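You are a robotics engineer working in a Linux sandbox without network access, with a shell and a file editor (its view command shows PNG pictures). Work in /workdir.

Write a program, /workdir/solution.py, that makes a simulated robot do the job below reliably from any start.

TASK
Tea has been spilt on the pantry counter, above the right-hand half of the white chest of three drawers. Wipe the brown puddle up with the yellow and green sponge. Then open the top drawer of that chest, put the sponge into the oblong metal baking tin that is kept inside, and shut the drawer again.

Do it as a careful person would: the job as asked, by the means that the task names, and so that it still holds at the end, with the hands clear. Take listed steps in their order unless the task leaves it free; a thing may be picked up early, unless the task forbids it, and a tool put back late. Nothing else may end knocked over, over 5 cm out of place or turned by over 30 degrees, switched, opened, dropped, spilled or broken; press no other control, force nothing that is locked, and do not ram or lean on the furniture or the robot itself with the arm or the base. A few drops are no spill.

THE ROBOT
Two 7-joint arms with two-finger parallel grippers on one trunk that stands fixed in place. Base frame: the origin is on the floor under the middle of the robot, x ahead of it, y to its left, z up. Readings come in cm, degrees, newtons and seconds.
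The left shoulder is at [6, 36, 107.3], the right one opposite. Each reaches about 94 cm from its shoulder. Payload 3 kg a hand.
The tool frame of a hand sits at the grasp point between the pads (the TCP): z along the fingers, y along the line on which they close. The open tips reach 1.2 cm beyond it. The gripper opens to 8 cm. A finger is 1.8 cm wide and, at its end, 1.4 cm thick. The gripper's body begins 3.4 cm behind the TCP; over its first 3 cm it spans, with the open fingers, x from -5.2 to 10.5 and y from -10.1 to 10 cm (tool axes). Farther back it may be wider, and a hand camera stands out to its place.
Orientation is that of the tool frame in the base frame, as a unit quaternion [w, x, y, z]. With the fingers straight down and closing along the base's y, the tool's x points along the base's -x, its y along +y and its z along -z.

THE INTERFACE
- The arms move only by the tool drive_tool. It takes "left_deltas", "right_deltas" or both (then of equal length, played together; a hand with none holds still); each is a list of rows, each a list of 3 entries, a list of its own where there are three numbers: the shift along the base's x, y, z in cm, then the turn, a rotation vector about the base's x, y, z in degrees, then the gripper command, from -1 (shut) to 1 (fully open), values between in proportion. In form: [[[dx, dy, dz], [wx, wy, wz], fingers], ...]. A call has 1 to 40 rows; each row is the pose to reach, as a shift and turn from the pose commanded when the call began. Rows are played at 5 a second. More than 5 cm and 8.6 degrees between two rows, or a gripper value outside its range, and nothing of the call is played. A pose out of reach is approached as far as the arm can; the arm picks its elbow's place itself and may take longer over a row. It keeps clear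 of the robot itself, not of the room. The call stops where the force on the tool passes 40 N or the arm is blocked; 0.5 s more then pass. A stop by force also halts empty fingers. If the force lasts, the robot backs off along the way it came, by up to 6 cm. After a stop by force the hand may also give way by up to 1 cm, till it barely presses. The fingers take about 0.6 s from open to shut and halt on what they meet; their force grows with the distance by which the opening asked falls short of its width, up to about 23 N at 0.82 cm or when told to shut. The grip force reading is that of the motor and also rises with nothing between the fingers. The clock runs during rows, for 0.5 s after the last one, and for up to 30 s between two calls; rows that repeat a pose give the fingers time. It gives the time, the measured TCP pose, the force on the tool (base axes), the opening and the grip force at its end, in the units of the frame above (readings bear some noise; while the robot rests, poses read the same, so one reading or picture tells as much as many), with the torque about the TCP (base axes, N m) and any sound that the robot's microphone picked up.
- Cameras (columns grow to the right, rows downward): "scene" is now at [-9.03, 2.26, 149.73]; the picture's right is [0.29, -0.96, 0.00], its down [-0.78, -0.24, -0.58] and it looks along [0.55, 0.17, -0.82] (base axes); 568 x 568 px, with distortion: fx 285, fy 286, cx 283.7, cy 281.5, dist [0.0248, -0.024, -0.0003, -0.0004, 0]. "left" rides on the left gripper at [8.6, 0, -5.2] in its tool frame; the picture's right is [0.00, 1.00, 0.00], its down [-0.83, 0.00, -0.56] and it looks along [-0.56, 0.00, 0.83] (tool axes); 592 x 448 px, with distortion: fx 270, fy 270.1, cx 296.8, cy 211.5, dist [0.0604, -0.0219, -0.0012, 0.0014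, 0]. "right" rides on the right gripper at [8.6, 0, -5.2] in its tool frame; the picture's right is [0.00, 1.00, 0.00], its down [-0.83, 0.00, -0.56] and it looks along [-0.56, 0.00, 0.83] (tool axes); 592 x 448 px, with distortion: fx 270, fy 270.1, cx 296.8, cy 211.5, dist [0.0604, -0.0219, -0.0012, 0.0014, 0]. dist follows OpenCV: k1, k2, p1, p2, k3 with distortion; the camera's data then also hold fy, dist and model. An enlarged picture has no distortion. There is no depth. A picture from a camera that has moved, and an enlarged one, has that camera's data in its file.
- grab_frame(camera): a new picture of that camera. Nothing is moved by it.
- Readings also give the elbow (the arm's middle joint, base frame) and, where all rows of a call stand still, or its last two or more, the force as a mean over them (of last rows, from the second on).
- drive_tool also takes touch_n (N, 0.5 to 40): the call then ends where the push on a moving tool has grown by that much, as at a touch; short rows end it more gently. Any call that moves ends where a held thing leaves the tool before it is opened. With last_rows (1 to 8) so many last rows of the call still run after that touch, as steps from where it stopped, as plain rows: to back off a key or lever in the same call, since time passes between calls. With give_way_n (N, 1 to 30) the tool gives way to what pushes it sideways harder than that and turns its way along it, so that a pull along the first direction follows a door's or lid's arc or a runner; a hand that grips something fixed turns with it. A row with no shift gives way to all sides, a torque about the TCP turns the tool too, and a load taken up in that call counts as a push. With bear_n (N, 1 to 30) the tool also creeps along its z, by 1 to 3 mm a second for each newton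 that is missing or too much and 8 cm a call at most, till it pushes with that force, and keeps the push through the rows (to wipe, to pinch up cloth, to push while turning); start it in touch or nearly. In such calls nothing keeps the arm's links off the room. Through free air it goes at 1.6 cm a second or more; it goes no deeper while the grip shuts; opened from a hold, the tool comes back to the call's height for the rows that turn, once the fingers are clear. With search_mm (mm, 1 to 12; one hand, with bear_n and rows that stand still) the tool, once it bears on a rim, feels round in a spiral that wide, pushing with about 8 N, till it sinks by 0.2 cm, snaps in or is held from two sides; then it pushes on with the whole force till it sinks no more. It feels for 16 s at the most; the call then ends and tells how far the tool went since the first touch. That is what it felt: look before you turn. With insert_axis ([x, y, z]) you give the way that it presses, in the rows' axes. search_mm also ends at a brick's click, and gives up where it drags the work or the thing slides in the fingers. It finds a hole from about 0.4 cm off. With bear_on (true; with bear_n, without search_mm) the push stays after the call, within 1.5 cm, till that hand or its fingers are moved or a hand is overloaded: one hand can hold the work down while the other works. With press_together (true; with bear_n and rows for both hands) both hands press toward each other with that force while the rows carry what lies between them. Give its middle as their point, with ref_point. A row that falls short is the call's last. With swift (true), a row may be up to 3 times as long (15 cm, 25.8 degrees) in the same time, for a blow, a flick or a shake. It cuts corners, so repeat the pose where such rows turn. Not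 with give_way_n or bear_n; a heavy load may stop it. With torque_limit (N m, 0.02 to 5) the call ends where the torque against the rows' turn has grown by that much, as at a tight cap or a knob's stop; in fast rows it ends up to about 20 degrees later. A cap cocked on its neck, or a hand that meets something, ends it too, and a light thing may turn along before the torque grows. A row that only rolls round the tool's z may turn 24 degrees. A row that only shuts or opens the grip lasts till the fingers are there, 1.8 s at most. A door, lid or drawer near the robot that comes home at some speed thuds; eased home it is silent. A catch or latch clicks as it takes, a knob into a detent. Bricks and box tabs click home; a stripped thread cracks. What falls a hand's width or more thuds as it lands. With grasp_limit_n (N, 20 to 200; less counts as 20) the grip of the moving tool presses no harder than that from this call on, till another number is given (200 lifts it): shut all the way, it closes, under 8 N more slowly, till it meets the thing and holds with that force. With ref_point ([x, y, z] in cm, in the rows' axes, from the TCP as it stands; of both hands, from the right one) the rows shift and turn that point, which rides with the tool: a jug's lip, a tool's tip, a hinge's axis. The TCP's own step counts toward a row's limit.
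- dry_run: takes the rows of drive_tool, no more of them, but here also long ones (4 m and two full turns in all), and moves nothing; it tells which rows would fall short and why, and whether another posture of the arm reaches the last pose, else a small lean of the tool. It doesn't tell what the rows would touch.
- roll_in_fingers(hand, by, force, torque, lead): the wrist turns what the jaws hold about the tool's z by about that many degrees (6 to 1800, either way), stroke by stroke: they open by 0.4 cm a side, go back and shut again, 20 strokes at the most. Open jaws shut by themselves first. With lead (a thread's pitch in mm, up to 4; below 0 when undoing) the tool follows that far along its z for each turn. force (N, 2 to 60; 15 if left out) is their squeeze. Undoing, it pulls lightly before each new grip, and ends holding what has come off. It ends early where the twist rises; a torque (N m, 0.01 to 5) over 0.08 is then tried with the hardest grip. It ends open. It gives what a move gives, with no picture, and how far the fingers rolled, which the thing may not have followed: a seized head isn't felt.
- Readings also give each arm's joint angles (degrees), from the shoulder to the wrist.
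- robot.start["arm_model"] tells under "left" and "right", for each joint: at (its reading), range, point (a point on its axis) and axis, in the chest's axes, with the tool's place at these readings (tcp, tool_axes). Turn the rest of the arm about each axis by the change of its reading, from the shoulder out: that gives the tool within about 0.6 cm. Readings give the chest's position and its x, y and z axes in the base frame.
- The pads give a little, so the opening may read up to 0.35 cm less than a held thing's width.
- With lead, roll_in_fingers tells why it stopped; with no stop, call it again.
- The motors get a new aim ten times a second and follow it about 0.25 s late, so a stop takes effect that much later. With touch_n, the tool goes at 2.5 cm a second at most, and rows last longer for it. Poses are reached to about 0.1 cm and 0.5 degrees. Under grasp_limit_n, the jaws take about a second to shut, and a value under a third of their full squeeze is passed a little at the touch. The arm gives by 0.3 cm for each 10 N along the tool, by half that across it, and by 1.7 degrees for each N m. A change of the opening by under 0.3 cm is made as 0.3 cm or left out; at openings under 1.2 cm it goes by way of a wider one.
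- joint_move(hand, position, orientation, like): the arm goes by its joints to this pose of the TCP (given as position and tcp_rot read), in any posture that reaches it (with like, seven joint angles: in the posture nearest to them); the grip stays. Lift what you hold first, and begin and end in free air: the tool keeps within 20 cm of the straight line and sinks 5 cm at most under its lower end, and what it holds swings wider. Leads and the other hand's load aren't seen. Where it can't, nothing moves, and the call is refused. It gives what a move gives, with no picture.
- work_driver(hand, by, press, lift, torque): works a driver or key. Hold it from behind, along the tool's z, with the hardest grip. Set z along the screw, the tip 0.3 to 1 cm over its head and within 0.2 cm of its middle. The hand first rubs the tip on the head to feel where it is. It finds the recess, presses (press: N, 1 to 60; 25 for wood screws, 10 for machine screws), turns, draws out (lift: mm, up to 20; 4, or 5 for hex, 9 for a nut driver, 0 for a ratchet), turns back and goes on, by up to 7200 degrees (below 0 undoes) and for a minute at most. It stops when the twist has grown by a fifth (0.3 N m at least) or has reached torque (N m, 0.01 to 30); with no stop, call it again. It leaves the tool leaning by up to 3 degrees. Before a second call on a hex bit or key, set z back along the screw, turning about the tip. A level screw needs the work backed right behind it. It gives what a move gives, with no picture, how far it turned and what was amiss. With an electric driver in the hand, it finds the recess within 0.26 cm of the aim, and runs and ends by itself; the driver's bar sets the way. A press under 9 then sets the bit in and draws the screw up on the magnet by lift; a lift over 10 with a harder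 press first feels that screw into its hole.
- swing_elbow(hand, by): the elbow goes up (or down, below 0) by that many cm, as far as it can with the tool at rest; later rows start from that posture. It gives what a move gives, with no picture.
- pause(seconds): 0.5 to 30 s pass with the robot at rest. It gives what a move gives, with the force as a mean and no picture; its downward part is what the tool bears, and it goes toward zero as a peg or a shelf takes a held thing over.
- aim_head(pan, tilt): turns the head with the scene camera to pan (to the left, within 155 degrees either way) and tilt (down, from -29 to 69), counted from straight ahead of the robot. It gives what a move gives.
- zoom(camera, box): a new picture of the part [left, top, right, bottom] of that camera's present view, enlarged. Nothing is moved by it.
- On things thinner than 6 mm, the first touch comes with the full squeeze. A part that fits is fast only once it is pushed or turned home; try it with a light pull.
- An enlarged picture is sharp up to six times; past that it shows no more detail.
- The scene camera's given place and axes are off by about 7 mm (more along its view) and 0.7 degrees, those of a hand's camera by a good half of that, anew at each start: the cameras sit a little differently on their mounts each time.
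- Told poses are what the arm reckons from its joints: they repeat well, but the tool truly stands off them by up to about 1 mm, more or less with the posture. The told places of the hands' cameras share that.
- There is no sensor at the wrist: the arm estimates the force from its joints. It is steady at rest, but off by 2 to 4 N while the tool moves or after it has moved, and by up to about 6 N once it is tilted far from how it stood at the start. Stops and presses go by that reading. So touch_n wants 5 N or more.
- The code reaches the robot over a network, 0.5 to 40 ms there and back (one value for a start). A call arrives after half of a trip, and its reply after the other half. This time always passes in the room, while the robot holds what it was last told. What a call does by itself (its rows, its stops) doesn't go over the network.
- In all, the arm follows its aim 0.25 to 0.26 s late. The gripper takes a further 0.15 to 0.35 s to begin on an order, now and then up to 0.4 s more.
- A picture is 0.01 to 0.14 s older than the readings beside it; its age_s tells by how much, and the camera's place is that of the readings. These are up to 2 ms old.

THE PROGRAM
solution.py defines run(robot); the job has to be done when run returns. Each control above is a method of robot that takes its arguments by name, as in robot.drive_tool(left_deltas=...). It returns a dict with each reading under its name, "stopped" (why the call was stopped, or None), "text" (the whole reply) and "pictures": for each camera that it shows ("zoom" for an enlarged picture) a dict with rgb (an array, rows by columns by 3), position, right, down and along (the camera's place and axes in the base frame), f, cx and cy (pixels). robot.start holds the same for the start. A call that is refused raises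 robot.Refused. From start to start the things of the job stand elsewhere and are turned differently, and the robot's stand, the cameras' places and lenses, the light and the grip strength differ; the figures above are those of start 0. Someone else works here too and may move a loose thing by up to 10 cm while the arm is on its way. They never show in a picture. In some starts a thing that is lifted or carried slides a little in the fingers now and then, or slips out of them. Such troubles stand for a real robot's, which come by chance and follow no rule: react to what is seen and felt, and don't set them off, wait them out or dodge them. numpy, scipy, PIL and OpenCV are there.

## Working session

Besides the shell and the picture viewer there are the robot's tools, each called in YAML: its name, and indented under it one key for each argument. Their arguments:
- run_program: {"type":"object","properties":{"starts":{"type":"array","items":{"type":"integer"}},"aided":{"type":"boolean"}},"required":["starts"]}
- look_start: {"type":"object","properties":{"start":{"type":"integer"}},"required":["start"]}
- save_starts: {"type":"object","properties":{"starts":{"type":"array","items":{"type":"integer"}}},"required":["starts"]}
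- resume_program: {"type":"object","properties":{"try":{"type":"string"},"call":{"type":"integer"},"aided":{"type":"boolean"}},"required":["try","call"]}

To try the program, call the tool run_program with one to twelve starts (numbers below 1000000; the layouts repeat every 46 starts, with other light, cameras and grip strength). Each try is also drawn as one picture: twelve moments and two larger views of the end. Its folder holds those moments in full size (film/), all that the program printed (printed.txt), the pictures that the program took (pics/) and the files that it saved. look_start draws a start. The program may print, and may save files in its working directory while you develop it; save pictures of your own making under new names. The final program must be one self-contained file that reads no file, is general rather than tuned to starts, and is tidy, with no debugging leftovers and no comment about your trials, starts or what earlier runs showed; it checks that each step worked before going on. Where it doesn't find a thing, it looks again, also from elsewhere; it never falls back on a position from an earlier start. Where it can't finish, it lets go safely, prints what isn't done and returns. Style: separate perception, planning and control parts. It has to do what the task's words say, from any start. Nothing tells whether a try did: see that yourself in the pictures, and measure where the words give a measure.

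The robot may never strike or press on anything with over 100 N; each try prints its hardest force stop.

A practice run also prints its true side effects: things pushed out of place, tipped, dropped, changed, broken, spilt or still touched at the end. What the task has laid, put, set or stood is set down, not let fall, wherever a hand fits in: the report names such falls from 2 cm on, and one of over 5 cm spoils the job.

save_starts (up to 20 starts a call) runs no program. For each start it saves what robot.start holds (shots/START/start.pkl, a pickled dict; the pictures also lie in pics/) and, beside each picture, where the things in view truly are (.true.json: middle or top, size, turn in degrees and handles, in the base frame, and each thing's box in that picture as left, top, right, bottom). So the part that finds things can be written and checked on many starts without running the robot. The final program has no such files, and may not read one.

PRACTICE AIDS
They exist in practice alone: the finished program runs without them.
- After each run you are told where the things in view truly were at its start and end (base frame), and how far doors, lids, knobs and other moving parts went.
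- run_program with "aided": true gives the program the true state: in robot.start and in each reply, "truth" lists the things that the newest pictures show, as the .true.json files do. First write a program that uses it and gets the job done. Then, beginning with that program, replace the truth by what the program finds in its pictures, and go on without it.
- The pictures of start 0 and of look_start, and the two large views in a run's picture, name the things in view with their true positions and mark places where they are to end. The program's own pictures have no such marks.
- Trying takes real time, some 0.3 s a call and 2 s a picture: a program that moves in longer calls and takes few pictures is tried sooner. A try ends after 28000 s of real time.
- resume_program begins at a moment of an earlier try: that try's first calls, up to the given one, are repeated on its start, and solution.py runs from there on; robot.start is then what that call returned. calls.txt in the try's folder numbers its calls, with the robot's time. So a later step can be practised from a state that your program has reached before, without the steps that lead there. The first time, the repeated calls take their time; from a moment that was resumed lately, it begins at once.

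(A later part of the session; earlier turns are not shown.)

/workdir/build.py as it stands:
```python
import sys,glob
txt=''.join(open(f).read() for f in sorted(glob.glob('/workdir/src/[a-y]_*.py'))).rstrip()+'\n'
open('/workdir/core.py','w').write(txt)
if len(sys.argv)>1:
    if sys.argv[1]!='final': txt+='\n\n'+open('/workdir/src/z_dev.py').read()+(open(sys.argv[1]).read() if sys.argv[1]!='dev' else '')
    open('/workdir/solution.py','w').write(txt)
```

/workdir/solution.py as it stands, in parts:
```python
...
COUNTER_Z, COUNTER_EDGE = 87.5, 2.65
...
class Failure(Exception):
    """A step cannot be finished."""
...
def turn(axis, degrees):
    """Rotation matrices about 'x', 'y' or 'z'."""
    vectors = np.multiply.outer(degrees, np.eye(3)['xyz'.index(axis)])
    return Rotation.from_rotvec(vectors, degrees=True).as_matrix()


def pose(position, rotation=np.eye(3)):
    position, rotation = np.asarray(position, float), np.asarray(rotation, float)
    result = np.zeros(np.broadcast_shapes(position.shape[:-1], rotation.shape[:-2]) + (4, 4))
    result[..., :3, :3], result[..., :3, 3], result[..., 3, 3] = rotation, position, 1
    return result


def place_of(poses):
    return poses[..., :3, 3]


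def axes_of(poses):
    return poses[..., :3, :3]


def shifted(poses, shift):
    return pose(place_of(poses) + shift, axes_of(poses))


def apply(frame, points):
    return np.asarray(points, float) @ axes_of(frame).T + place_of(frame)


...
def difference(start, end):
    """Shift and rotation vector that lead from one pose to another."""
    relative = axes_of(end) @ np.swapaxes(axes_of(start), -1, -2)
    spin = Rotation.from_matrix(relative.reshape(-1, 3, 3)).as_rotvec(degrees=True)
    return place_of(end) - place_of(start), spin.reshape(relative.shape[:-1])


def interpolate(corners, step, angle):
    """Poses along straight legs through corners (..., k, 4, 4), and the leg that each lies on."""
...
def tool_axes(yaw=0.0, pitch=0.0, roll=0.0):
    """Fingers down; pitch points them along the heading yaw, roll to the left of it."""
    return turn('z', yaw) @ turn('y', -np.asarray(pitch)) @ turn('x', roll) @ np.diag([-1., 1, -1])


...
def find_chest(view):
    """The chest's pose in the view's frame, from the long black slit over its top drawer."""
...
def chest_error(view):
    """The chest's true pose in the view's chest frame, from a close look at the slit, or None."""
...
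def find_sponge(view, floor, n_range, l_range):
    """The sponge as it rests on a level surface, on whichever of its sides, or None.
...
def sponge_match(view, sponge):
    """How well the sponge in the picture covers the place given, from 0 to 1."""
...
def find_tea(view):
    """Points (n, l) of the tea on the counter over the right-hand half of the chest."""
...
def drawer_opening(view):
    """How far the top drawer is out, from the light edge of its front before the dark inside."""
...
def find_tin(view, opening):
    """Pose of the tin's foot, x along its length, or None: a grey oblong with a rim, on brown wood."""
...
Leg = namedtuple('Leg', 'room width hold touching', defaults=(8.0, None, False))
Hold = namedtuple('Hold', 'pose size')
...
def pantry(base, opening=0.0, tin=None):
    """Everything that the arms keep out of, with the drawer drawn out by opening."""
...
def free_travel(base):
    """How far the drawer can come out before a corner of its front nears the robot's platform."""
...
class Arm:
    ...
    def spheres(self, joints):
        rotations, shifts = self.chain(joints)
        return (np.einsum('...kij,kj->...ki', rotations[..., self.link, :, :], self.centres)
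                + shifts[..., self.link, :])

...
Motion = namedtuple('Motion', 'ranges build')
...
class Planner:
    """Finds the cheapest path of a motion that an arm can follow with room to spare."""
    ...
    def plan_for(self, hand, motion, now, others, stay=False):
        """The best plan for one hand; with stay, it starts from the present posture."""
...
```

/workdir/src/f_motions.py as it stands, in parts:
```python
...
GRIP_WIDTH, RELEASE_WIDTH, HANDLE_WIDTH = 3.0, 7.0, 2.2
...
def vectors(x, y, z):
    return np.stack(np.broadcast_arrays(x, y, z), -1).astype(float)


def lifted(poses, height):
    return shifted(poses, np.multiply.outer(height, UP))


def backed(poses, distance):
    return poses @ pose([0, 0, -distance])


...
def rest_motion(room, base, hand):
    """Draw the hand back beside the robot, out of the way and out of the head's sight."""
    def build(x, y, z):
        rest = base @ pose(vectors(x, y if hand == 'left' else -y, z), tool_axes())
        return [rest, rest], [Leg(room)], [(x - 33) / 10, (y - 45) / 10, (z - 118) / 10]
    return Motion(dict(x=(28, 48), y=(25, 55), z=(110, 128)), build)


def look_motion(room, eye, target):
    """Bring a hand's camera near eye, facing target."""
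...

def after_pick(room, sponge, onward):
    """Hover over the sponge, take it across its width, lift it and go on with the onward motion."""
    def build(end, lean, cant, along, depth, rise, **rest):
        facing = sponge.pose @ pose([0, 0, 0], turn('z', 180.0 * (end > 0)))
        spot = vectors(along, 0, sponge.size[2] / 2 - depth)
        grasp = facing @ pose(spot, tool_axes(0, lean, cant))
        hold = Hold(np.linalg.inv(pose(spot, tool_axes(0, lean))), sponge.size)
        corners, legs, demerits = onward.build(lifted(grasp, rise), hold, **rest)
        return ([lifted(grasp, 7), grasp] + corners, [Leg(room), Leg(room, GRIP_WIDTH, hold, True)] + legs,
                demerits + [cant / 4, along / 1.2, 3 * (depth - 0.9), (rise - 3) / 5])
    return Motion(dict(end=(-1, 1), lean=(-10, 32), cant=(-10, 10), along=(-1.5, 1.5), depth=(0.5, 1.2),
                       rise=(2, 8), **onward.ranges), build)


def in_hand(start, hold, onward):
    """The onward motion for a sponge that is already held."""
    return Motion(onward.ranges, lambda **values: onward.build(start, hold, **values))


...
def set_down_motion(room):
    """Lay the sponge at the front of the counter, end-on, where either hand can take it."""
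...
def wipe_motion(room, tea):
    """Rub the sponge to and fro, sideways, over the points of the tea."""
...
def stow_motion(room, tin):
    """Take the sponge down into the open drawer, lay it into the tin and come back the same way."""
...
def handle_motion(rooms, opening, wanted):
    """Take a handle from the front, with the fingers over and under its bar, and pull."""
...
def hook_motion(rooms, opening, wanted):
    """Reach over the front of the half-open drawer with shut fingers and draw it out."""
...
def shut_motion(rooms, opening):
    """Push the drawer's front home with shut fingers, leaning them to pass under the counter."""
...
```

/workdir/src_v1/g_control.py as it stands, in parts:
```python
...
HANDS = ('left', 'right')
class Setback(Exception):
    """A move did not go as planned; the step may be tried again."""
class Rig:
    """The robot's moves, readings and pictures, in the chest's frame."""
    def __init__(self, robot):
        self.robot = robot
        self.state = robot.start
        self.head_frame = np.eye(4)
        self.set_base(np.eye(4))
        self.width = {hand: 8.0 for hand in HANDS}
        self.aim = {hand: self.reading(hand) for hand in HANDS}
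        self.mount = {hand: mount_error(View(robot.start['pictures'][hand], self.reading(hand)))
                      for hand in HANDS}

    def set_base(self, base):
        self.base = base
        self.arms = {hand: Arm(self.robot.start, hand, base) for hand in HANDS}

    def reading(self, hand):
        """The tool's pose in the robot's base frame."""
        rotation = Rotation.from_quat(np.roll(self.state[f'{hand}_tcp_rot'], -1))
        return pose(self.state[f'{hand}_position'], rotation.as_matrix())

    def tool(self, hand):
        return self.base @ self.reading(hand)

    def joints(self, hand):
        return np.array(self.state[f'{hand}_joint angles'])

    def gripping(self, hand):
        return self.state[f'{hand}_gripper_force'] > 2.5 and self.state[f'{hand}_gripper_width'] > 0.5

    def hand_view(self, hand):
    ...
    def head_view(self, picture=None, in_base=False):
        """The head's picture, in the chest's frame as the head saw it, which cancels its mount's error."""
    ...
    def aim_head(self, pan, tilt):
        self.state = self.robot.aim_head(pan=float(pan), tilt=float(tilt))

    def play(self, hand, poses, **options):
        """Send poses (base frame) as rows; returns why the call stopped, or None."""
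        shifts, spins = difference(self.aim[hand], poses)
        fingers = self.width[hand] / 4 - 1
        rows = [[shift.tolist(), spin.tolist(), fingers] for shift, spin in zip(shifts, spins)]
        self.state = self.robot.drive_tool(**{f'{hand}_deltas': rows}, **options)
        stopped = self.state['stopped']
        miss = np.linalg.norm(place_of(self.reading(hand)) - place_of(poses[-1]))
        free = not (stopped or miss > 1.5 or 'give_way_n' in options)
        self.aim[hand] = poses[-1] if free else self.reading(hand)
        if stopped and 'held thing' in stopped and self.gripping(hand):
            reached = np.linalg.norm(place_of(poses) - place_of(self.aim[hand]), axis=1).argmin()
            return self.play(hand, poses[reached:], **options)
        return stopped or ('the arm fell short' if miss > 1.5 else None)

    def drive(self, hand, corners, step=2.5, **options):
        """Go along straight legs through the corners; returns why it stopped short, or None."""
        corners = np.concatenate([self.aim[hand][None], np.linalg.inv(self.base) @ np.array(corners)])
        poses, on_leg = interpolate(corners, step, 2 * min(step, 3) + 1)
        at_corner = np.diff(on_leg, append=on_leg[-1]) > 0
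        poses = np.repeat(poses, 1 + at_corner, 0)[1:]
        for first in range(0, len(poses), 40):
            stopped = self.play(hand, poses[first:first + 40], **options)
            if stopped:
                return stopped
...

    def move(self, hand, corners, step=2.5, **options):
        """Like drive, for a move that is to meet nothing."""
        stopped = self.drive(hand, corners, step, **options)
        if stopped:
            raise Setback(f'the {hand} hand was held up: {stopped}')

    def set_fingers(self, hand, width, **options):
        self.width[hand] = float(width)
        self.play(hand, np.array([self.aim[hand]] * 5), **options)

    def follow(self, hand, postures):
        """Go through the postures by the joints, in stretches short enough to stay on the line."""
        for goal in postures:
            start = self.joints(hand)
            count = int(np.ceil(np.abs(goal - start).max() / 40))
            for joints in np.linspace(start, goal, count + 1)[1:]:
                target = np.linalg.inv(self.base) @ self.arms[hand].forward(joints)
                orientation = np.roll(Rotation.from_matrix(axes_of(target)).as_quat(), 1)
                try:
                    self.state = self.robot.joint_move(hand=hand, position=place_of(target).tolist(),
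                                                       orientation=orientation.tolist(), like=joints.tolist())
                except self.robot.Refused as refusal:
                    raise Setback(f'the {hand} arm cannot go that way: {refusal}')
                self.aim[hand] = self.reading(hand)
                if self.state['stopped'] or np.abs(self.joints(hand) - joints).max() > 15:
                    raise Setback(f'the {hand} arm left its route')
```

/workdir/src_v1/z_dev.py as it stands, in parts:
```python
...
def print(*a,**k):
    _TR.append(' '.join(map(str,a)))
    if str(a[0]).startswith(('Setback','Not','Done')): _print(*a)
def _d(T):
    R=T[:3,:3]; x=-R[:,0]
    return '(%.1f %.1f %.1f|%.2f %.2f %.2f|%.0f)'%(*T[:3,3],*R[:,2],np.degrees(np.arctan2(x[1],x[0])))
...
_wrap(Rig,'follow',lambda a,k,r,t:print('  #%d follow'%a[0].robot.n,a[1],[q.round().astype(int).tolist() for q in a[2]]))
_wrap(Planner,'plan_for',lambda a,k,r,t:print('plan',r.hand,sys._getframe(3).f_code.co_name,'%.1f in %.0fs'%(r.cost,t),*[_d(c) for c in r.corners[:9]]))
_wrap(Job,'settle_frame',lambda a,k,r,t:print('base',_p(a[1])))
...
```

```bash
cd /workdir && export OMP_NUM_THREADS=1; python3 - <<'E'
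p='src/g_control.py'; s=open(p).read()
s=s.replace("        self.aim = {hand: self.reading(hand) for hand in HANDS}\n","")
a=s.index("    def play(self"); b=s.index("    def move(self")
s=s[:a]+'''    def play(self, hand, poses, **options):
        """Send poses as rows of one call; returns why it stopped short, or None."""
        shifts, spins = difference(self.reading(hand), np.linalg.inv(self.base) @ poses)
        fingers = self.width[hand] / 4 - 1
        rows = [[shift.tolist(), spin.tolist(), fingers] for shift, spin in zip(shifts, spins)]
        self.state = self.robot.drive_tool(**{f'{hand}_deltas': rows}, **options)
        stopped = self.state['stopped']
        distances = np.linalg.norm(place_of(poses) - place_of(self.tool(hand)), axis=1)
        if stopped and 'held thing' in stopped and self.gripping(hand):
            return self.play(hand, poses[distances.argmin():], **options)
        return stopped or ('the arm fell short' if distances[-1] > 1.8 else None)

    def drive(self, hand, corners, step=2.5, **options):
        """Go along straight legs through the corners; returns why it stopped short, or None."""
        poses, on_leg = interpolate(np.array([self.tool(hand), *corners]), step, 2 * step + 1)
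        at_corner = np.diff(on_leg, append=on_leg[-1]) > 0
        poses = np.repeat(poses, 1 + at_corner, 0)[1:]
        for first in range(0, len(poses), 40):
            stopped = self.play(hand, poses[first:first + 40], **options)
            if stopped:
                return stopped
        return None

'''+s[b:]
s=s.replace("np.array([self.aim[hand]] * 5)","np.array([self.tool(hand)] * 5)")
s=s.replace("                self.aim[hand] = self.reading(hand)\n","")
s=s.replace('''    def gripping(self, hand):''','''    def force(self, hand):
        return axes_of(self.base) @ self.state[f'{hand}_ft_force']

    def gripping(self, hand):''')
open(p,'w').write(s)

p='src/f_motions.py'; s=open(p).read()
a=s.index("def after_pick("); b=s.index("def in_hand(")
s=s[:a]+'''def after_pick(room, sponge, onward, awkward=False):
    """Hover over the sponge, take it across its width, lift it and go on with the onward motion.

    An awkward grip, near one end or slanted, is only good for fetching it out of a tight place.
    """
    def build(end, lean, cant, along, depth, rise, **rest):
        facing = sponge.pose @ pose([0, 0, 0], turn('z', 180.0 * (end > 0)))
        spot = vectors(along, 0, sponge.size[2] / 2 - depth)
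        grasp = facing @ pose(spot, tool_axes(0, lean, cant))
        hold = Hold(np.linalg.inv(pose(spot, tool_axes(0, lean))), sponge.size)
        corners, legs, demerits = onward.build(lifted(grasp, rise), hold, **rest)
        approach = Leg(room, sponge.size[1] + (1.0 if awkward else 1.8))
        return ([lifted(grasp, 7), grasp] + corners, [approach, Leg(room, GRIP_WIDTH, hold, True)] + legs,
                demerits + [cant / 4, along / 1.2, 3 * (depth - 0.9), (rise - 3) / 5])
    ranges = dict(end=(-1, 1), lean=(-10, 32), cant=(-10, 10), along=(-1.5, 1.5), depth=(0.5, 1.2), rise=(2, 8))
    if awkward:
        ranges.update(lean=(-25, 40), cant=(-22, 22), along=(-3.3, 3.3))
    return Motion(ranges | onward.ranges, build)


'''+s[b:]
open(p,'w').write(s)
E
cat > src/h_job.py <<'E'
# ------------------------------------------------------------------------------------------------
# The job
# ------------------------------------------------------------------------------------------------
# A spot to look from is the place of the camera and the point that it faces.
COUNTER_SPOTS = [((-15, -14, 108), (7, -14, 87)), ((-8, -24, 110), (10, -12, 87)), ((-8, 0, 112), (12, -8, 87))]
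DRAWER_SPOTS = [((-23, -20, 102), (-2, -20, 66)), ((-18, -10, 98), (0, -20, 66)), ((-26, -26, 106), (0, -18, 66))]
COUNTER_AREA = (COUNTER_Z, (-2, 30), (-45, 20))
WIPE_LAPS, WIPE_SQUASH = 3, 0.35


def other(hand):
    return HANDS[hand == 'left']


class Job:
    def __init__(self, robot):
        self.rig = Rig(robot)
        self.planner = None
        self.rests = {}
        self.busy = None
        self.spot = None
        self.opening = 0.0
        self.tin = None
        self.tea = None
        self.sponge = None
        self.hold = None

    # Moving about

    def room(self, opening=None):
        if opening is not None:
            return pantry(self.rig.base, opening)
        return pantry(self.rig.base, self.opening, self.tin)

    def settle_frame(self, base):
        self.rig.set_base(base)
        self.planner = Planner(self.rig.arms)

    def bystander(self, hand):
        """The spheres of the other arm, as it will stand while this hand works."""
        idle = other(hand)
        return self.rig.arms[idle].spheres(self.rests.get(idle, self.rig.joints(idle)))

    def plan(self, motion, hands=HANDS, stay=False):
        """The best feasible plan and the route to its start, or None."""
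        plans = []
        for hand in sorted(hands, key=lambda hand: hand != (self.busy or 'right')):
            plan = self.planner.plan_for(hand, motion, self.rig.joints(hand), self.bystander(hand), stay)
            route = [] if stay or plan is None else self.route(hand, plan.joints, plan.legs[0].width)
            if plan is not None and route is not None:
                plans.append(plan._replace(route=route, cost=plan.cost + 2 * len(plans)))
                if plan.cost < 1.5 * len(plan.legs):
                    break
        return min(plans, key=lambda plan: plan.cost, default=None)

    def route(self, hand, joints, width):
        leg = Leg(self.room(), max(width, self.rig.width[hand]))
        return self.planner.route(hand, self.rig.joints(hand), joints, leg, self.bystander(hand))

    def begin(self, plan):
        """Bring the plan's hand to the first corner of its path."""
        if plan is None:
            raise Setback('neither arm has room for the next move')
        if self.busy != plan.hand:
            self.rest()
        self.busy, self.spot = plan.hand, None
        self.rig.follow(plan.hand, plan.route)
        self.rig.width[plan.hand] = plan.legs[0].width
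        self.rig.move(plan.hand, [plan.corners[0]] * 3)
        return plan

    def rest(self):
        if self.busy:
            route = self.route(self.busy, self.rests[self.busy], 0)
            if route is None:
                raise Setback(f'the {self.busy} arm finds no way back')
            self.rig.follow(self.busy, route)
            self.busy = self.spot = None

    def views(self, spots):
        """Pictures by a hand's camera, from one spot after the other."""
        for spot in spots:
            if spot != self.spot:
                plan = self.plan(look_motion(self.room(), *np.array(spot)))
                if plan is None:
                    continue
                self.begin(plan)
                self.spot = spot
            yield self.rig.hand_view(self.busy)

    # Finding things

    def find_chest_by_head(self, picture=None):
        rig = self.rig
        pan, tilt = rig.state['head pan, tilt']
        for aim in None, (pan + 35, tilt), (pan - 35, tilt), (0, 35):
            if aim:
                rig.aim_head(*aim)
            chest = find_chest(rig.head_view(None if aim else picture, in_base=True))
            if chest is not None:
                rig.head_frame = chest
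                self.settle_frame(np.linalg.inv(chest))
                return
        raise Failure('the chest of drawers is not to be seen')

    def locate_chest(self):
        rig = self.rig
        self.find_chest_by_head(rig.robot.start['pictures']['scene'])
        for hand in HANDS:
            self.rests[hand] = self.begin(self.plan(rest_motion(self.room(), rig.base, hand), [hand])).joints
            self.busy = None
        x, y, z = apply(np.linalg.inv(rig.base), [-3, -5, 80]) - rig.robot.start['pictures']['scene']['position']
        rig.aim_head(np.degrees(np.arctan2(y, x)), np.degrees(np.arctan2(-z, np.hypot(x, y))))
        self.find_chest_by_head()
        for view in self.views(COUNTER_SPOTS):
            error = chest_error(view)
            if error is not None:
                self.settle_frame(np.linalg.inv(error) @ rig.base)
                return
        raise Failure('the chest of drawers cannot be made out from close by')

    def locate_sponge(self):
        for view in self.views(COUNTER_SPOTS):
            self.sponge = find_sponge(view, *COUNTER_AREA)
            if self.sponge:
                return
        raise Failure('the sponge is not to be seen')

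    def locate_tea(self, spots):
        """Note the outline of the tea, if there is any to be seen."""
        for view in self.views(spots):
            tea = find_tea(view)
            if len(tea) > 40:
                self.tea = cv2.convexHull(tea.astype(np.float32))[:, 0]
                return

    def measure_opening(self, spots):
        for view in self.views(spots):
            opening = drawer_opening(view)
            if opening is not None:
                self.opening = max(opening, 0)
                return opening
        raise Failure("the drawer's front is not to be seen")

    def locate_tin(self):
        for view in self.views(DRAWER_SPOTS):
            self.tin = find_tin(view, self.opening)
            if self.tin is not None:
                return view
        raise Failure('the baking tin is not to be seen')

    # Handling the sponge

    def take_sponge(self, onward, awkward=False):
        """Grasp and lift the sponge so that the onward motion can follow; returns the plan."""
        rig = self.rig
        self.locate_sponge()
        for _ in range(6):
            plan = self.plan(after_pick(self.room(), self.sponge, onward, awkward))
            if plan is None and not awkward:
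                self.set_sponge_down(self.take_sponge(set_down_motion(self.room()), True))
                self.locate_sponge()
                continue
            seen = find_sponge(rig.hand_view(self.begin(plan).hand), *COUNTER_AREA)
            if seen is None:
                self.locate_sponge()
                continue
            if seen.pose[:2, 0] @ self.sponge.pose[:2, 0] < 0:
                seen = seen._replace(pose=seen.pose @ pose([0, 0, 0], turn('z', 180)))
            shift, spin = difference(self.sponge.pose, seen.pose)
            hover, grasp = seen.pose @ np.linalg.inv(self.sponge.pose) @ plan.corners[:2]
            self.sponge = seen
            if np.linalg.norm(shift) > 0.8 or np.linalg.norm(spin) > 6:
                continue
            if not rig.drive(plan.hand, [hover, grasp], 1, touch_n=7) and sponge_match(rig.hand_view(plan.hand), seen) > 0.7:
                rig.set_fingers(plan.hand, GRIP_WIDTH)
                self.hold = plan.legs[1].hold
                self.carry([plan.corners[2]], 1)
                rig.hand_view(plan.hand)
                return plan
            rig.move(plan.hand, [hover])
        raise Setback('the sponge could not be taken')

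    def carry(self, corners, step=2.0, **options):
        """Drive with the sponge in the fingers; with touch_n, returns whether it met something."""
        stopped = self.rig.drive(self.busy, corners, step, **options)
        if not self.rig.gripping(self.busy):
            self.hold = None
            raise Setback('the sponge is no longer in the fingers')
        if stopped and not options:
            raise Setback(f'the {self.busy} hand was held up: {stopped}')
        return stopped

    def lay_down(self, way, down):
        """Carry the sponge along the way, lower it onto the counter and let go."""
        self.carry(way)
        self.carry([down], 0.4, touch_n=5)
        self.hold = None
        self.rig.set_fingers(self.busy, 8)
        self.rig.move(self.busy, [lifted(down, 7)])

    def set_sponge_down(self, plan):
        *_, via, over, down, _ = plan.corners
        self.lay_down([via, over], down)

    # The steps

    def wipe(self):
        """Returns whether the counter is dry afterwards."""
        rig = self.rig
        if self.tea is None:
            self.locate_tea(COUNTER_SPOTS)
        if self.tea is None:
            raise Failure('the tea is not to be seen')
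        plan = self.take_sponge(wipe_motion(self.room(), self.tea))
        _, grasp, start, via, over, *lap, _ = plan.corners
        lap = lifted(np.array(lap), -WIPE_SQUASH)
        try:
            self.carry([via, over])
            self.carry(lap[:1], 0.4, touch_n=10)
            for _ in range(WIPE_LAPS):
                self.carry(lap[1:], 1.0)
            rig.hand_view(plan.hand)
            self.tea = None
        finally:
            rig.drive(plan.hand, [lifted(rig.tool(plan.hand), 2.5)])
            if self.hold:
                aside = self.plan(in_hand(rig.tool(plan.hand), self.hold, set_down_motion(self.room())), [plan.hand], True)
                if aside is None:
                    self.lay_down([over, via, start], grasp)
                else:
                    self.set_sponge_down(aside)
        self.locate_tea(COUNTER_SPOTS[:1])
        return self.tea is None

    def open_drawer(self):
        """Returns whether the drawer is out as far as it can come."""
        wanted = free_travel(self.rig.base)
        if self.opening < 8:
            self.pull_handle(wanted)
        else:
            self.hook_front(wanted)
        return self.measure_opening(DRAWER_SPOTS) > wanted - 1

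    def pull_handle(self, wanted):
        rig = self.rig
        plan = self.begin(self.plan(handle_motion(self.room, self.opening, wanted)))
        _, grasp, pulled, _ = plan.corners
        hand = plan.hand
        try:
            rig.move(hand, [backed(grasp, 3.5)], touch_n=8)
            if not rig.drive(hand, [backed(grasp, -1)], 0.3, touch_n=6):
                raise Setback("the fingers did not meet the drawer's front")
            rig.move(hand, [backed(rig.tool(hand), 0.15)])
            rig.set_fingers(hand, 0, give_way_n=5)
            start = rig.tool(hand)
            goal = shifted(start, place_of(pulled) - place_of(grasp))
            if not rig.drive(hand, [goal], 1, touch_n=34):
                rig.drive(hand, [goal], 0.3, touch_n=10)
            self.opening += start[0, 3] - rig.tool(hand)[0, 3]
        finally:
            rig.set_fingers(hand, HANDLE_WIDTH)
            rig.drive(hand, [backed(rig.tool(hand), 4)], 1)

    def hook_front(self, wanted):
        rig = self.rig
        plan = self.begin(self.plan(hook_motion(self.room, self.opening, wanted)))
        _, hooked, pulled, _, _ = plan.corners
        try:
            rig.move(plan.hand, [hooked], 1, touch_n=8)
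            if not rig.drive(plan.hand, [pulled], 1, touch_n=34):
                rig.drive(plan.hand, [pulled], 0.3, touch_n=10)
            self.opening = wanted
        finally:
            clear = shifted(rig.tool(plan.hand), [1.5, 0, 0])
            rig.drive(plan.hand, [clear, lifted(clear, 6)])

    def stow(self):
        """Returns whether the sponge lies in the tin."""
        rig = self.rig
        self.locate_tin()
        plan = self.take_sponge(stow_motion(self.room(), self.tin))
        high, low, over, final = plan.corners[3:7]
        way_out = []
        try:
            for corner in high, low, over:
                self.carry([corner])
                way_out.insert(0, corner)
                rig.hand_view(plan.hand)
            self.carry([final], 0.4, touch_n=6)
            rig.hand_view(plan.hand)
            self.hold = None
            rig.set_fingers(plan.hand, RELEASE_WIDTH)
            rig.move(plan.hand, [over], 1)
            rig.hand_view(plan.hand)
        finally:
            rig.drive(plan.hand, way_out)
        self.locate_tin()
        return True

    def shut_drawer(self):
        """Returns whether the drawer is shut."""
        rig = self.rig
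        self.tin = None
        plan = self.begin(self.plan(shut_motion(self.room, self.opening)))
        _, ready, begin, midway, home, away = plan.corners
        try:
            rig.move(plan.hand, [ready], touch_n=8)
            if not rig.drive(plan.hand, [begin, midway, shifted(home, [-1.5, 0, 0])], 1, touch_n=34):
                push = -rig.force(plan.hand)[0]
                rig.drive(plan.hand, [shifted(home, [0.6, 0, 0])], 0.25, touch_n=np.clip(32 - push, 8, 32))
            self.opening = max(home[0, 3] - rig.tool(plan.hand)[0, 3], 0)
        finally:
            rig.drive(plan.hand, [shifted(rig.tool(plan.hand), place_of(away) - place_of(home))])
        return self.measure_opening(COUNTER_SPOTS[:1] + DRAWER_SPOTS) < 0.6


def persist(step, tries=4):
    """Do a step until it reports that it has worked."""
    for _ in range(tries):
        try:
            if step():
                return
        except Setback as setback:
            print(f'Setback: {setback}.')
    raise Failure('several tries came to nothing')


def run(robot):
    job = Job(robot)
    job.locate_chest()
    for step in job.wipe, job.open_drawer, job.stow, job.shut_drawer:
        persist(step)
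    job.rest()
E
python3 - <<'E'
p='/workdir/src/z_dev.py'; s=open(p).read()
s=s.replace("""lambda a,k,r,t:print('plan',r.hand,sys._getframe(3).f_code.co_name,'%.1f in %.0fs'%(r.cost,t),*[_d(c) for c in r.corners[:9]]))""","""lambda a,k,r,t:print('plan',a[1],sys._getframe(3).f_code.co_name,*(['%.1f in %.0fs'%(r.cost,t)]+[_d(c) for c in r.corners[:9]] if r else [None])))""")
open(p,'w').write(s)
E
python3 build.py dev; python3 -c "import ast;ast.parse(open('/workdir/solution.py').read())"
```

```text
(no output)
```

run_program:
  starts: [0,1,2,3,4,6,7,8]
  aided: true

```text
start 0: the program ran to its end; ended at 220 s after 106 calls; force stops 0; side effects: none; picture: runs/017_start0/film.png
truly, at the start (base frame, cm): sponge middle [70.7, 9.5, 89.1]; top pantry drawer middle [74.5, 18.2, 67.0], slid to 0.0 (shut 0.0, open 29.6); loaf pan middle [96.4, 9.0, 64.4], turned -135.0 degrees; black tea box middle [57.9, 34.6, 90.3], turned -130.0 degrees; chai tea box middle [51.2, 41.3, 90.3], turned -136.0 degrees; wooden tray middle [63.1, 36.9, 90.4], turned -135.0 degrees; lemon tea box middle [65.5, 42.2, 90.3], turned -133.0 degrees; mint tea box middle [58.8, 48.9, 90.3], turned -139.0 degrees; kettle switch middle [82.8, 20.1, 91.3], turned to 0.0 degrees (shut 0.0, open 14.0); kettle lid middle [93.3, 16.9, 109.0], turned to -0.0 degrees (shut 0.0, open 82.0); kettle plug middle [91.9, 41.0, 103.0], turned -45.0 degrees; microwave door middle [84.4, -55.3, 98.7], turned to 0.0 degrees (shut 0.0, open 95.0)
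truly, at the end (base frame, cm): sponge middle [93.1, 12.6, 63.4]; top pantry drawer middle [74.5, 18.2, 67.0], slid to 0.0 (shut 0.0, open 29.6); loaf pan middle [96.4, 9.0, 64.4], turned -135.0 degrees; chai tea box middle [51.2, 41.3, 90.3], turned -136.0 degrees; black tea box middle [57.9, 34.6, 90.3], turned -130.0 degrees; mint tea box middle [58.8, 48.9, 90.3], turned -139.0 degrees; wooden tray middle [63.1, 36.9, 90.4], turned -135.0 degrees; lemon tea box middle [65.5, 42.2, 90.3], turned -133.0 degrees
truly, parts that move: top pantry drawer slides from 0 (shut) to 296 (open) mm: 0 at the start, 0 to 291 on the way, 0 at the end; kettle switch turns from 0 (shut) to 14 (open) degrees: 0 at the start, 0 to 0 on the way, 0 at the end; kettle lid turns from 0 (shut) to 82 (open) degrees: -0 at the start, -0 to -0 on the way, -0 at the end; microwave door turns from 0 (shut) to 95 (open) degrees: 0 at the start, 0 to 0 on the way, 0 at the end; rice cooker cook button slides from 0 (shut) to 3 (open) mm: -0 at the start, -0 to -0 on the way, -0 at the end; rice cooker stop button slides from 0 (shut) to 3 (open) mm: -0 at the start, -0 to -0 on the way, -0 at the end; toaster cancel button slides from 0 (shut) to 2 (open) mm: -0 at the start, -0 to -0 on the way, -0 at the end; toaster browning dial turns from 0 (shut) to 250 (open) degrees: 100 at the start, 100 to 100 on the way, 100 at the end

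start 1: the program ran to its end; ended at 202 s after 98 calls; force stops 0; side effects: none; picture: runs/017_start1/film.png
truly, at the start (base frame, cm): sponge middle [57.6, -66.2, 89.1]; top pantry drawer middle [65.6, -59.9, 67.0], slid to 0.0 (shut 0.0, open 29.6); loaf pan middle [74.6, -81.8, 64.4], turned 180.0 degrees; black tea box middle [65.4, -36.5, 90.3], turned -175.0 degrees; kettle switch middle [72.8, -64.3, 91.3], turned to 0.0 degrees (shut 0.0, open 14.0); chai tea box middle [65.4, -27.0, 90.3], turned 179.0 degrees; wooden tray middle [70.7, -38.5, 90.4], turned -180.0 degrees; kettle lid middle [78.0, -74.1, 109.0], turned to -0.0 degrees (shut 0.0, open 82.0); kettle middle [75.2, -74.0, 98.9], turned 180.0 degrees
truly, at the end (base frame, cm): top pantry drawer middle [65.6, -59.9, 67.0], slid to 0.0 (shut 0.0, open 29.6); loaf pan middle [74.6, -81.8, 64.4], turned 180.0 degrees; black tea box middle [65.4, -36.5, 90.3], turned -175.0 degrees
truly, parts that move: top pantry drawer slides from 0 (shut) to 296 (open) mm: 0 at the start, 0 to 290.9 on the way, 0 at the end; kettle switch turns from 0 (shut) to 14 (open) degrees: 0 at the start, 0 to 0 on the way, 0 at the end; kettle lid turns from 0 (shut) to 82 (open) degrees: -0 at the start, -0 to -0 on the way, -0 at the end; rice cooker cook button slides from 0 (shut) to 3 (open) mm: -0 at the start, -0 to -0 on the way, -0 at the end; rice cooker stop button slides from 0 (shut) to 3 (open) mm: -0 at the start, -0 to -0 on the way, -0 at the end; middle pantry drawer slides from 0 (shut) to 296 (open) mm: 0 at the start, 0 to 0 on the way, 0 at the end; baking cupboard door turns from 0 (shut) to 105 (open) degrees: 0 at the start, 0 to 0 on the way, 0 at the end

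start 2: the program ran to its end; ended at 259 s after 127 calls; force stops 0; side effects: none; picture: runs/017_start2/film.png
truly, at the start (base frame, cm): sponge middle [57.3, -24.8, 89.1]; top pantry drawer middle [65.6, -19.9, 67.0], slid to 0.0 (shut 0.0, open 29.6); loaf pan middle [74.6, -41.8, 64.4], turned 180.0 degrees; black tea box middle [65.4, 3.5, 90.3], turned -175.0 degrees; chai tea box middle [65.4, 13.0, 90.3], turned 179.0 degrees; kettle lid middle [78.0, -34.1, 109.0], turned to -0.0 degrees (shut 0.0, open 82.0); wooden tray middle [70.7, 1.5, 90.4], turned -180.0 degrees; rice cooker cook button middle [74.4, -57.2, 100.0], slid to -0.0 (shut 0.0, open 0.3); kettle middle [75.2, -34.0, 98.9], turned 180.0 degrees; toaster cancel button middle [52.1, -72.8, 91.3], slid to -0.0 (shut 0.0, open 0.2); toaster browning dial middle [46.4, -74.7, 91.3], turned to 100.0 degrees (shut 0.0, open 250.0); lemon tea box middle [76.2, 3.5, 90.3], turned -178.0 degrees; mint tea box middle [76.2, 13.0, 90.3], turned 176.0 degrees; rice cooker stop button middle [80.4, -56.5, 100.0], slid to -0.0 (shut 0.0, open 0.3); kettle switch middle [72.8, -24.3, 91.3], turned to 0.0 degrees (shut 0.0, open 14.0); rice cooker lid middle [79.0, -69.9, 112.5], turned to -0.0 degrees (shut 0.0, open 88.0)
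truly, at the end (base frame, cm): sponge middle [74.7, -38.9, 63.4]; top pantry drawer middle [65.6, -19.9, 67.0], slid to 0.0 (shut 0.0, open 29.6); loaf pan middle [74.6, -41.8, 64.4], turned 180.0 degrees; microwave door middle [20.5, -78.8, 98.7], turned to 0.0 degrees (shut 0.0, open 95.0); toaster browning dial middle [46.4, -74.7, 91.3], turned to 100.0 degrees (shut 0.0, open 250.0); toaster cancel button middle [52.1, -72.8, 91.3], slid to -0.0 (shut 0.0, open 0.2)
truly, parts that move: top pantry drawer slides from 0 (shut) to 296 (open) mm: 0 at the start, 0 to 296 on the way, 0 at the end; kettle lid turns from 0 (shut) to 82 (open) degrees: -0 at the start, -0 to -0 on the way, -0 at the end; rice cooker cook button slides from 0 (shut) to 3 (open) mm: -0 at the start, -0 to -0 on the way, -0 at the end; toaster cancel button slides from 0 (shut) to 2 (open) mm: -0 at the start, -0 to -0 on the way, -0 at the end; toaster browning dial turns from 0 (shut) to 250 (open) degrees: 100 at the start, 100 to 100 on the way, 100 at the end; rice cooker stop button slides from 0 (shut) to 3 (open) mm: -0 at the start, -0 to -0 on the way, -0 at the end; kettle switch turns from 0 (shut) to 14 (open) degrees: 0 at the start, 0 to 0 on the way, 0 at the end; rice cooker lid turns from 0 (shut) to 88 (open) degrees: -0 at the start, -0 to -0 on the way, -0 at the end

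start 3: the program ran to its end; ended at 217 s after 107 calls; force stops 0; side effects: none; picture: runs/017_start3/film.png
truly, at the start (base frame, cm): sponge middle [65.3, 24.3, 89.1]; top pantry drawer middle [67.5, 32.3, 67.0], slid to 0.0 (shut 0.0, open 29.6); loaf pan middle [89.4, 23.2, 64.4], turned -135.0 degrees; chai tea box middle [44.1, 55.4, 90.3], turned -136.0 degrees; black tea box middle [50.8, 48.7, 90.3], turned -130.0 degrees; wooden tray middle [56.0, 51.1, 90.4], turned -135.0 degrees; mint tea box middle [51.7, 63.1, 90.3], turned -139.0 degrees; lemon tea box middle [58.5, 56.4, 90.3], turned -133.0 degrees; kettle switch middle [75.7, 34.2, 91.3], turned to 0.0 degrees (shut 0.0, open 14.0)
truly, at the end (base frame, cm): sponge middle [85.8, 26.6, 63.4]; top pantry drawer middle [67.5, 32.3, 67.0], slid to 0.0 (shut 0.0, open 29.6); loaf pan middle [89.4, 23.2, 64.4], turned -135.0 degrees; chai tea box middle [44.1, 55.4, 90.3], turned -136.0 degrees; black tea box middle [50.8, 48.7, 90.3], turned -130.0 degrees; microwave timer dial middle [61.0, -54.8, 101.2], turned to 0.0 degrees (shut 0.0, open 180.0); microwave start button middle [60.3, -56.6, 94.9], slid to -0.0 (shut 0.0, open 0.3); wooden tray middle [56.0, 51.1, 90.4], turned -135.0 degrees; mint tea box middle [51.7, 63.1, 90.3], turned -139.0 degrees; microwave stop button middle [62.9, -54.0, 94.9], slid to -0.0 (shut 0.0, open 0.3); lemon tea box middle [58.5, 56.4, 90.3], turned -133.0 degrees; slotted wooden block middle [52.9, -72.7, 97.5], turned -139.0 degrees
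truly, parts that move: top pantry drawer slides from 0 (shut) to 296 (open) mm: 0 at the start, 0 to 224.1 on the way, 0 at the end; kettle switch turns from 0 (shut) to 14 (open) degrees: 0 at the start, 0 to 0 on the way, 0 at the end; microwave timer dial turns from 0 (shut) to 180 (open) degrees: 0 at the start, 0 to 0 on the way, 0 at the end; microwave door turns from 0 (shut) to 95 (open) degrees: 0 at the start, 0 to 0 on the way, 0 at the end; microwave stop button slides from 0 (shut) to 3 (open) mm: -0 at the start, -0 to -0 on the way, -0 at the end; microwave start button slides from 0 (shut) to 3 (open) mm: -0 at the start, -0 to -0 on the way, -0 at the end; kettle lid turns from 0 (shut) to 82 (open) degrees: -0 at the start, -0 to -0 on the way, -0 at the end; rice cooker cook button slides from 0 (shut) to 3 (open) mm: -0 at the start, -0 to -0 on the way, -0 at the end

start 4: the program ran to its end; ended at 241 s after 115 calls; force stops 0; side effects: loaf pan n1 was pushed out of place; loaf pan n1 was dropped, not set down; spare sponge was dropped, not set down; sponge was let fall 18 cm into its place; picture: runs/017_start4/film.png
truly, at the start (base frame, cm): sponge middle [65.3, 21.6, 89.1]; top pantry drawer middle [67.5, 32.3, 67.0], slid to 0.0 (shut 0.0, open 29.6); loaf pan middle [92.6, 25.4, 64.4], turned -57.0 degrees; black tea box middle [50.8, 48.7, 90.3], turned -130.0 degrees; wooden tray middle [56.0, 51.1, 90.4], turned -135.0 degrees; chai tea box middle [44.1, 55.4, 90.3], turned -136.0 degrees; lemon tea box middle [58.5, 56.4, 90.3], turned -133.0 degrees; mint tea box middle [51.8, 63.1, 90.3], turned -139.0 degrees; kettle switch middle [75.7, 34.2, 91.3], turned to 0.0 degrees (shut 0.0, open 14.0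); kettle lid middle [86.3, 31.0, 109.0], turned to -0.0 degrees (shut 0.0, open 82.0); kettle plug middle [84.9, 55.2, 103.0], turned -45.0 degrees; kettle middle [84.3, 29.1, 98.9], turned -135.0 degrees
truly, at the end (base frame, cm): sponge middle [82.7, 21.3, 63.4]; top pantry drawer middle [67.5, 32.3, 67.0], slid to 0.0 (shut 0.0, open 29.6); loaf pan middle [84.1, 23.2, 64.4], turned -72.0 degrees; chai tea box middle [44.1, 55.4, 90.3], turned -136.0 degrees; black tea box middle [50.8, 48.7, 90.3], turned -130.0 degrees; microwave timer dial middle [61.0, -54.8, 101.2], turned to 0.0 degrees (shut 0.0, open 180.0); wooden tray middle [56.0, 51.1, 90.4], turned -135.0 degrees; microwave start button middle [60.3, -56.6, 94.9], slid to -0.0 (shut 0.0, open 0.3); mint tea box middle [51.8, 63.1, 90.3], turned -139.0 degrees; microwave stop button middle [62.9, -54.0, 94.9], slid to -0.0 (shut 0.0, open 0.3); lemon tea box middle [58.5, 56.4, 90.3], turned -133.0 degrees; slotted wooden block middle [52.8, -72.7, 97.5], turned -139.0 degrees
truly, parts that move: top pantry drawer slides from 0 (shut) to 296 (open) mm: 0 at the start, 0 to 224.9 on the way, 0 at the end; kettle switch turns from 0 (shut) to 14 (open) degrees: 0 at the start, 0 to 0 on the way, 0 at the end; kettle lid turns from 0 (shut) to 82 (open) degrees: -0 at the start, -0 to -0 on the way, -0 at the end; microwave timer dial turns from 0 (shut) to 180 (open) degrees: 0 at the start, 0 to 0 on the way, 0 at the end; microwave door turns from 0 (shut) to 95 (open) degrees: 0 at the start, 0 to 0 on the way, 0 at the end; microwave stop button slides from 0 (shut) to 3 (open) mm: -0 at the start, -0 to -0 on the way, -0 at the end; microwave start button slides from 0 (shut) to 3 (open) mm: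 -0 at the start, -0 to -0 on the way, -0 at the end; rice cooker cook button slides from 0 (shut) to 3 (open) mm: -0 at the start, -0 to -0 on the way, -0 at the end

start 6: the program ran to its end; ended at 226 s after 105 calls; force stops 0; side effects: loaf pan n1 was pushed out of place; spare sponge was dropped, not set down; loaf pan n1 was dropped, not set down; sponge was let fall 25 cm into its place; picture: runs/017_start6/film.png
truly, at the start (base frame, cm): sponge middle [72.8, 15.9, 89.1]; top pantry drawer middle [74.5, 25.3, 67.0], slid to 0.0 (shut 0.0, open 29.6); loaf pan middle [100.2, 17.8, 64.4], turned -41.0 degrees; black tea box middle [57.9, 41.7, 90.3], turned -130.0 degrees; chai tea box middle [51.2, 48.4, 90.3], turned -136.0 degrees; wooden tray middle [63.1, 44.0, 90.4], turned -135.0 degrees; lemon tea box middle [65.5, 49.3, 90.3], turned -133.0 degrees; mint tea box middle [58.8, 56.0, 90.3], turned -139.0 degrees; kettle switch middle [82.8, 27.2, 91.3], turned to 0.0 degrees (shut 0.0, open 14.0); microwave door middle [84.4, -48.3, 98.7], turned to 0.0 degrees (shut 0.0, open 95.0); kettle plug middle [91.9, 48.1, 103.0], turned -45.0 degrees
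truly, at the end (base frame, cm): sponge middle [104.8, 18.2, 63.0]; top pantry drawer middle [74.5, 25.3, 67.0], slid to 0.0 (shut 0.0, open 29.6); loaf pan middle [91.7, 12.8, 64.4], turned 7.0 degrees; chai tea box middle [51.2, 48.4, 90.3], turned -136.0 degrees; black tea box middle [57.9, 41.7, 90.3], turned -130.0 degrees; mint tea box middle [58.8, 56.0, 90.3], turned -139.0 degrees; wooden tray middle [63.1, 44.0, 90.4], turned -135.0 degrees; lemon tea box middle [65.5, 49.3, 90.3], turned -133.0 degrees; microwave timer dial middle [68.1, -61.9, 101.2], turned to 0.0 degrees (shut 0.0, open 180.0)
truly, parts that move: top pantry drawer slides from 0 (shut) to 296 (open) mm: 0 at the start, 0 to 291.8 on the way, 0 at the end; kettle switch turns from 0 (shut) to 14 (open) degrees: 0 at the start, 0 to 0 on the way, 0 at the end; microwave door turns from 0 (shut) to 95 (open) degrees: 0 at the start, 0 to 0 on the way, 0 at the end; microwave timer dial turns from 0 (shut) to 180 (open) degrees: 0 at the start, 0 to 0 on the way, 0 at the end; microwave stop button slides from 0 (shut) to 3 (open) mm: -0 at the start, -0 to -0 on the way, -0 at the end; microwave start button slides from 0 (shut) to 3 (open) mm: -0 at the start, -0 to -0 on the way, -0 at the end; kettle lid turns from 0 (shut) to 82 (open) degrees: -0 at the start, -0 to -0 on the way, -0 at the end; rice cooker cook button slides from 0 (shut) to 3 (open) mm: -0 at the start, -0 to -0 on the way, -0 at the end

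start 7: the program ran to its end; ended at 68 s after 20 calls; force stops 0; side effects: spare sponge was laid on the spill, not wiped over it; picture: runs/017_start7/film.png
truly, at the start (base frame, cm): sponge middle [65.5, 28.6, 89.1]; top pantry drawer middle [67.5, 32.3, 67.0], slid to 0.0 (shut 0.0, open 29.6); loaf pan middle [89.4, 23.1, 64.4], turned -135.0 degrees; black tea box middle [50.8, 48.7, 90.3], turned -130.0 degrees; chai tea box middle [44.1, 55.4, 90.3], turned -136.0 degrees; wooden tray middle [56.0, 51.1, 90.4], turned -135.0 degrees; lemon tea box middle [58.5, 56.4, 90.3], turned -133.0 degrees; mint tea box middle [51.8, 63.1, 90.3], turned -139.0 degrees; kettle switch middle [75.7, 34.2, 91.3], turned to 0.0 degrees (shut 0.0, open 14.0); kettle plug middle [84.9, 55.2, 103.0], turned -45.0 degrees; kettle lid middle [86.3, 31.0, 109.0], turned to -0.0 degrees (shut 0.0, open 82.0)
truly, at the end (base frame, cm): sponge middle [65.5, 28.6, 89.1]; top pantry drawer middle [67.5, 32.3, 67.0], slid to 0.0 (shut 0.0, open 29.6); loaf pan middle [89.4, 23.1, 64.4], turned -135.0 degrees; chai tea box middle [44.1, 55.4, 90.3], turned -136.0 degrees; black tea box middle [50.8, 48.7, 90.3], turned -130.0 degrees; kettle middle [84.3, 29.1, 98.9], turned -135.0 degrees; kettle switch middle [75.7, 34.2, 91.3], turned to 0.0 degrees (shut 0.0, open 14.0); kettle lid middle [86.3, 31.0, 109.0], turned to -0.0 degrees (shut 0.0, open 82.0); wooden tray middle [56.0, 51.1, 90.4], turned -135.0 degrees; mint tea box middle [51.8, 63.1, 90.3], turned -139.0 degrees; kettle base middle [86.5, 31.3, 88.6], turned -135.0 degrees; rice cooker cook button middle [100.1, 12.2, 100.0], slid to -0.0 (shut 0.0, open 0.3); lemon tea box middle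 [58.5, 56.4, 90.3], turned -133.0 degrees; toaster cancel button middle [95.4, -14.6, 91.3], slid to -0.0 (shut 0.0, open 0.2); toaster browning dial middle [92.7, -20.0, 91.3], turned to 100.0 degrees (shut 0.0, open 250.0); rice cooker stop button middle [103.8, 16.9, 100.0], slid to -0.0 (shut 0.0, open 0.3)
truly, parts that move: top pantry drawer slides from 0 (shut) to 296 (open) mm: 0 at the start, 0 to 0 on the way, 0 at the end; kettle switch turns from 0 (shut) to 14 (open) degrees: 0 at the start, 0 to 0 on the way, 0 at the end; kettle lid turns from 0 (shut) to 82 (open) degrees: -0 at the start, -0 to -0 on the way, -0 at the end; microwave timer dial turns from 0 (shut) to 180 (open) degrees: 0 at the start, 0 to 0 on the way, 0 at the end; microwave stop button slides from 0 (shut) to 3 (open) mm: -0 at the start, -0 to -0 on the way, -0 at the end; microwave start button slides from 0 (shut) to 3 (open) mm: -0 at the start, -0 to -0 on the way, -0 at the end; microwave door turns from 0 (shut) to 95 (open) degrees: 0 at the start, 0 to 0 on the way, 0 at the end; rice cooker cook button slides from 0 (shut) to 3 (open) mm: -0 at the start, -0 to -0 on the way, -0 at the end
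Setback: neither arm has room for the next move.
Setback: neither arm has room for the next move.
Setback: neither arm has room for the next move.
Setback: neither arm has room for the next move.
Traceback (most recent call last):
  File "solution.py", line 1375, in run
    try: globals().get('experiment',_run)(Proxy(robot))
         ~~~~~~~~~~~~~~~~~~~~~~~~~~~~~~~~^^^^^^^^^^^^^^
  File "solution.py", line 1324, in run
    persist(step)
    ~~~~~~~^^^^^^
  File "solution.py", line 1317, in persist
    raise Failure('several tries came to nothing')
<run_path>.Failure: several tries came to nothing

start 8: the program ran to its end; ended at 220 s after 105 calls; force stops 0; side effects: none; picture: runs/017_start8/film.png
truly, at the start (base frame, cm): sponge middle [71.2, 17.2, 89.1]; top pantry drawer middle [74.5, 25.3, 67.0], slid to 0.0 (shut 0.0, open 29.6); loaf pan middle [96.4, 16.1, 64.4], turned -135.0 degrees; black tea box middle [57.9, 41.7, 90.3], turned -130.0 degrees; chai tea box middle [51.2, 48.4, 90.3], turned -136.0 degrees; wooden tray middle [63.1, 44.0, 90.4], turned -135.0 degrees; lemon tea box middle [65.5, 49.3, 90.3], turned -133.0 degrees; mint tea box middle [58.8, 56.0, 90.3], turned -139.0 degrees; microwave door middle [84.4, -48.3, 98.7], turned to 0.0 degrees (shut 0.0, open 95.0); kettle switch middle [82.8, 27.2, 91.3], turned to 0.0 degrees (shut 0.0, open 14.0)
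truly, at the end (base frame, cm): sponge middle [91.6, 21.2, 63.4]; top pantry drawer middle [74.5, 25.3, 67.0], slid to 0.0 (shut 0.0, open 29.6); loaf pan middle [96.4, 16.1, 64.4], turned -135.0 degrees; chai tea box middle [51.2, 48.4, 90.3], turned -136.0 degrees; black tea box middle [57.9, 41.7, 90.3], turned -130.0 degrees; wooden tray middle [63.1, 44.0, 90.4], turned -135.0 degrees; mint tea box middle [58.8, 56.0, 90.3], turned -139.0 degrees; microwave timer dial middle [68.1, -61.9, 101.2], turned to 0.0 degrees (shut 0.0, open 180.0); lemon tea box middle [65.5, 49.3, 90.3], turned -133.0 degrees
truly, parts that move: top pantry drawer slides from 0 (shut) to 296 (open) mm: 0 at the start, 0 to 291.2 on the way, 0 at the end; microwave door turns from 0 (shut) to 95 (open) degrees: 0 at the start, 0 to 0 on the way, 0 at the end; kettle switch turns from 0 (shut) to 14 (open) degrees: 0 at the start, 0 to 0 on the way, 0 at the end; microwave timer dial turns from 0 (shut) to 180 (open) degrees: 0 at the start, 0 to 0 on the way, 0 at the end; microwave start button slides from 0 (shut) to 3 (open) mm: -0 at the start, -0 to -0 on the way, -0 at the end; microwave stop button slides from 0 (shut) to 3 (open) mm: -0 at the start, -0 to -0 on the way, -0 at the end; kettle lid turns from 0 (shut) to 82 (open) degrees: -0 at the start, -0 to -0 on the way, -0 at the end; rice cooker cook button slides from 0 (shut) to 3 (open) mm: -0 at the start, -0 to -0 on the way, -0 at the end
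```

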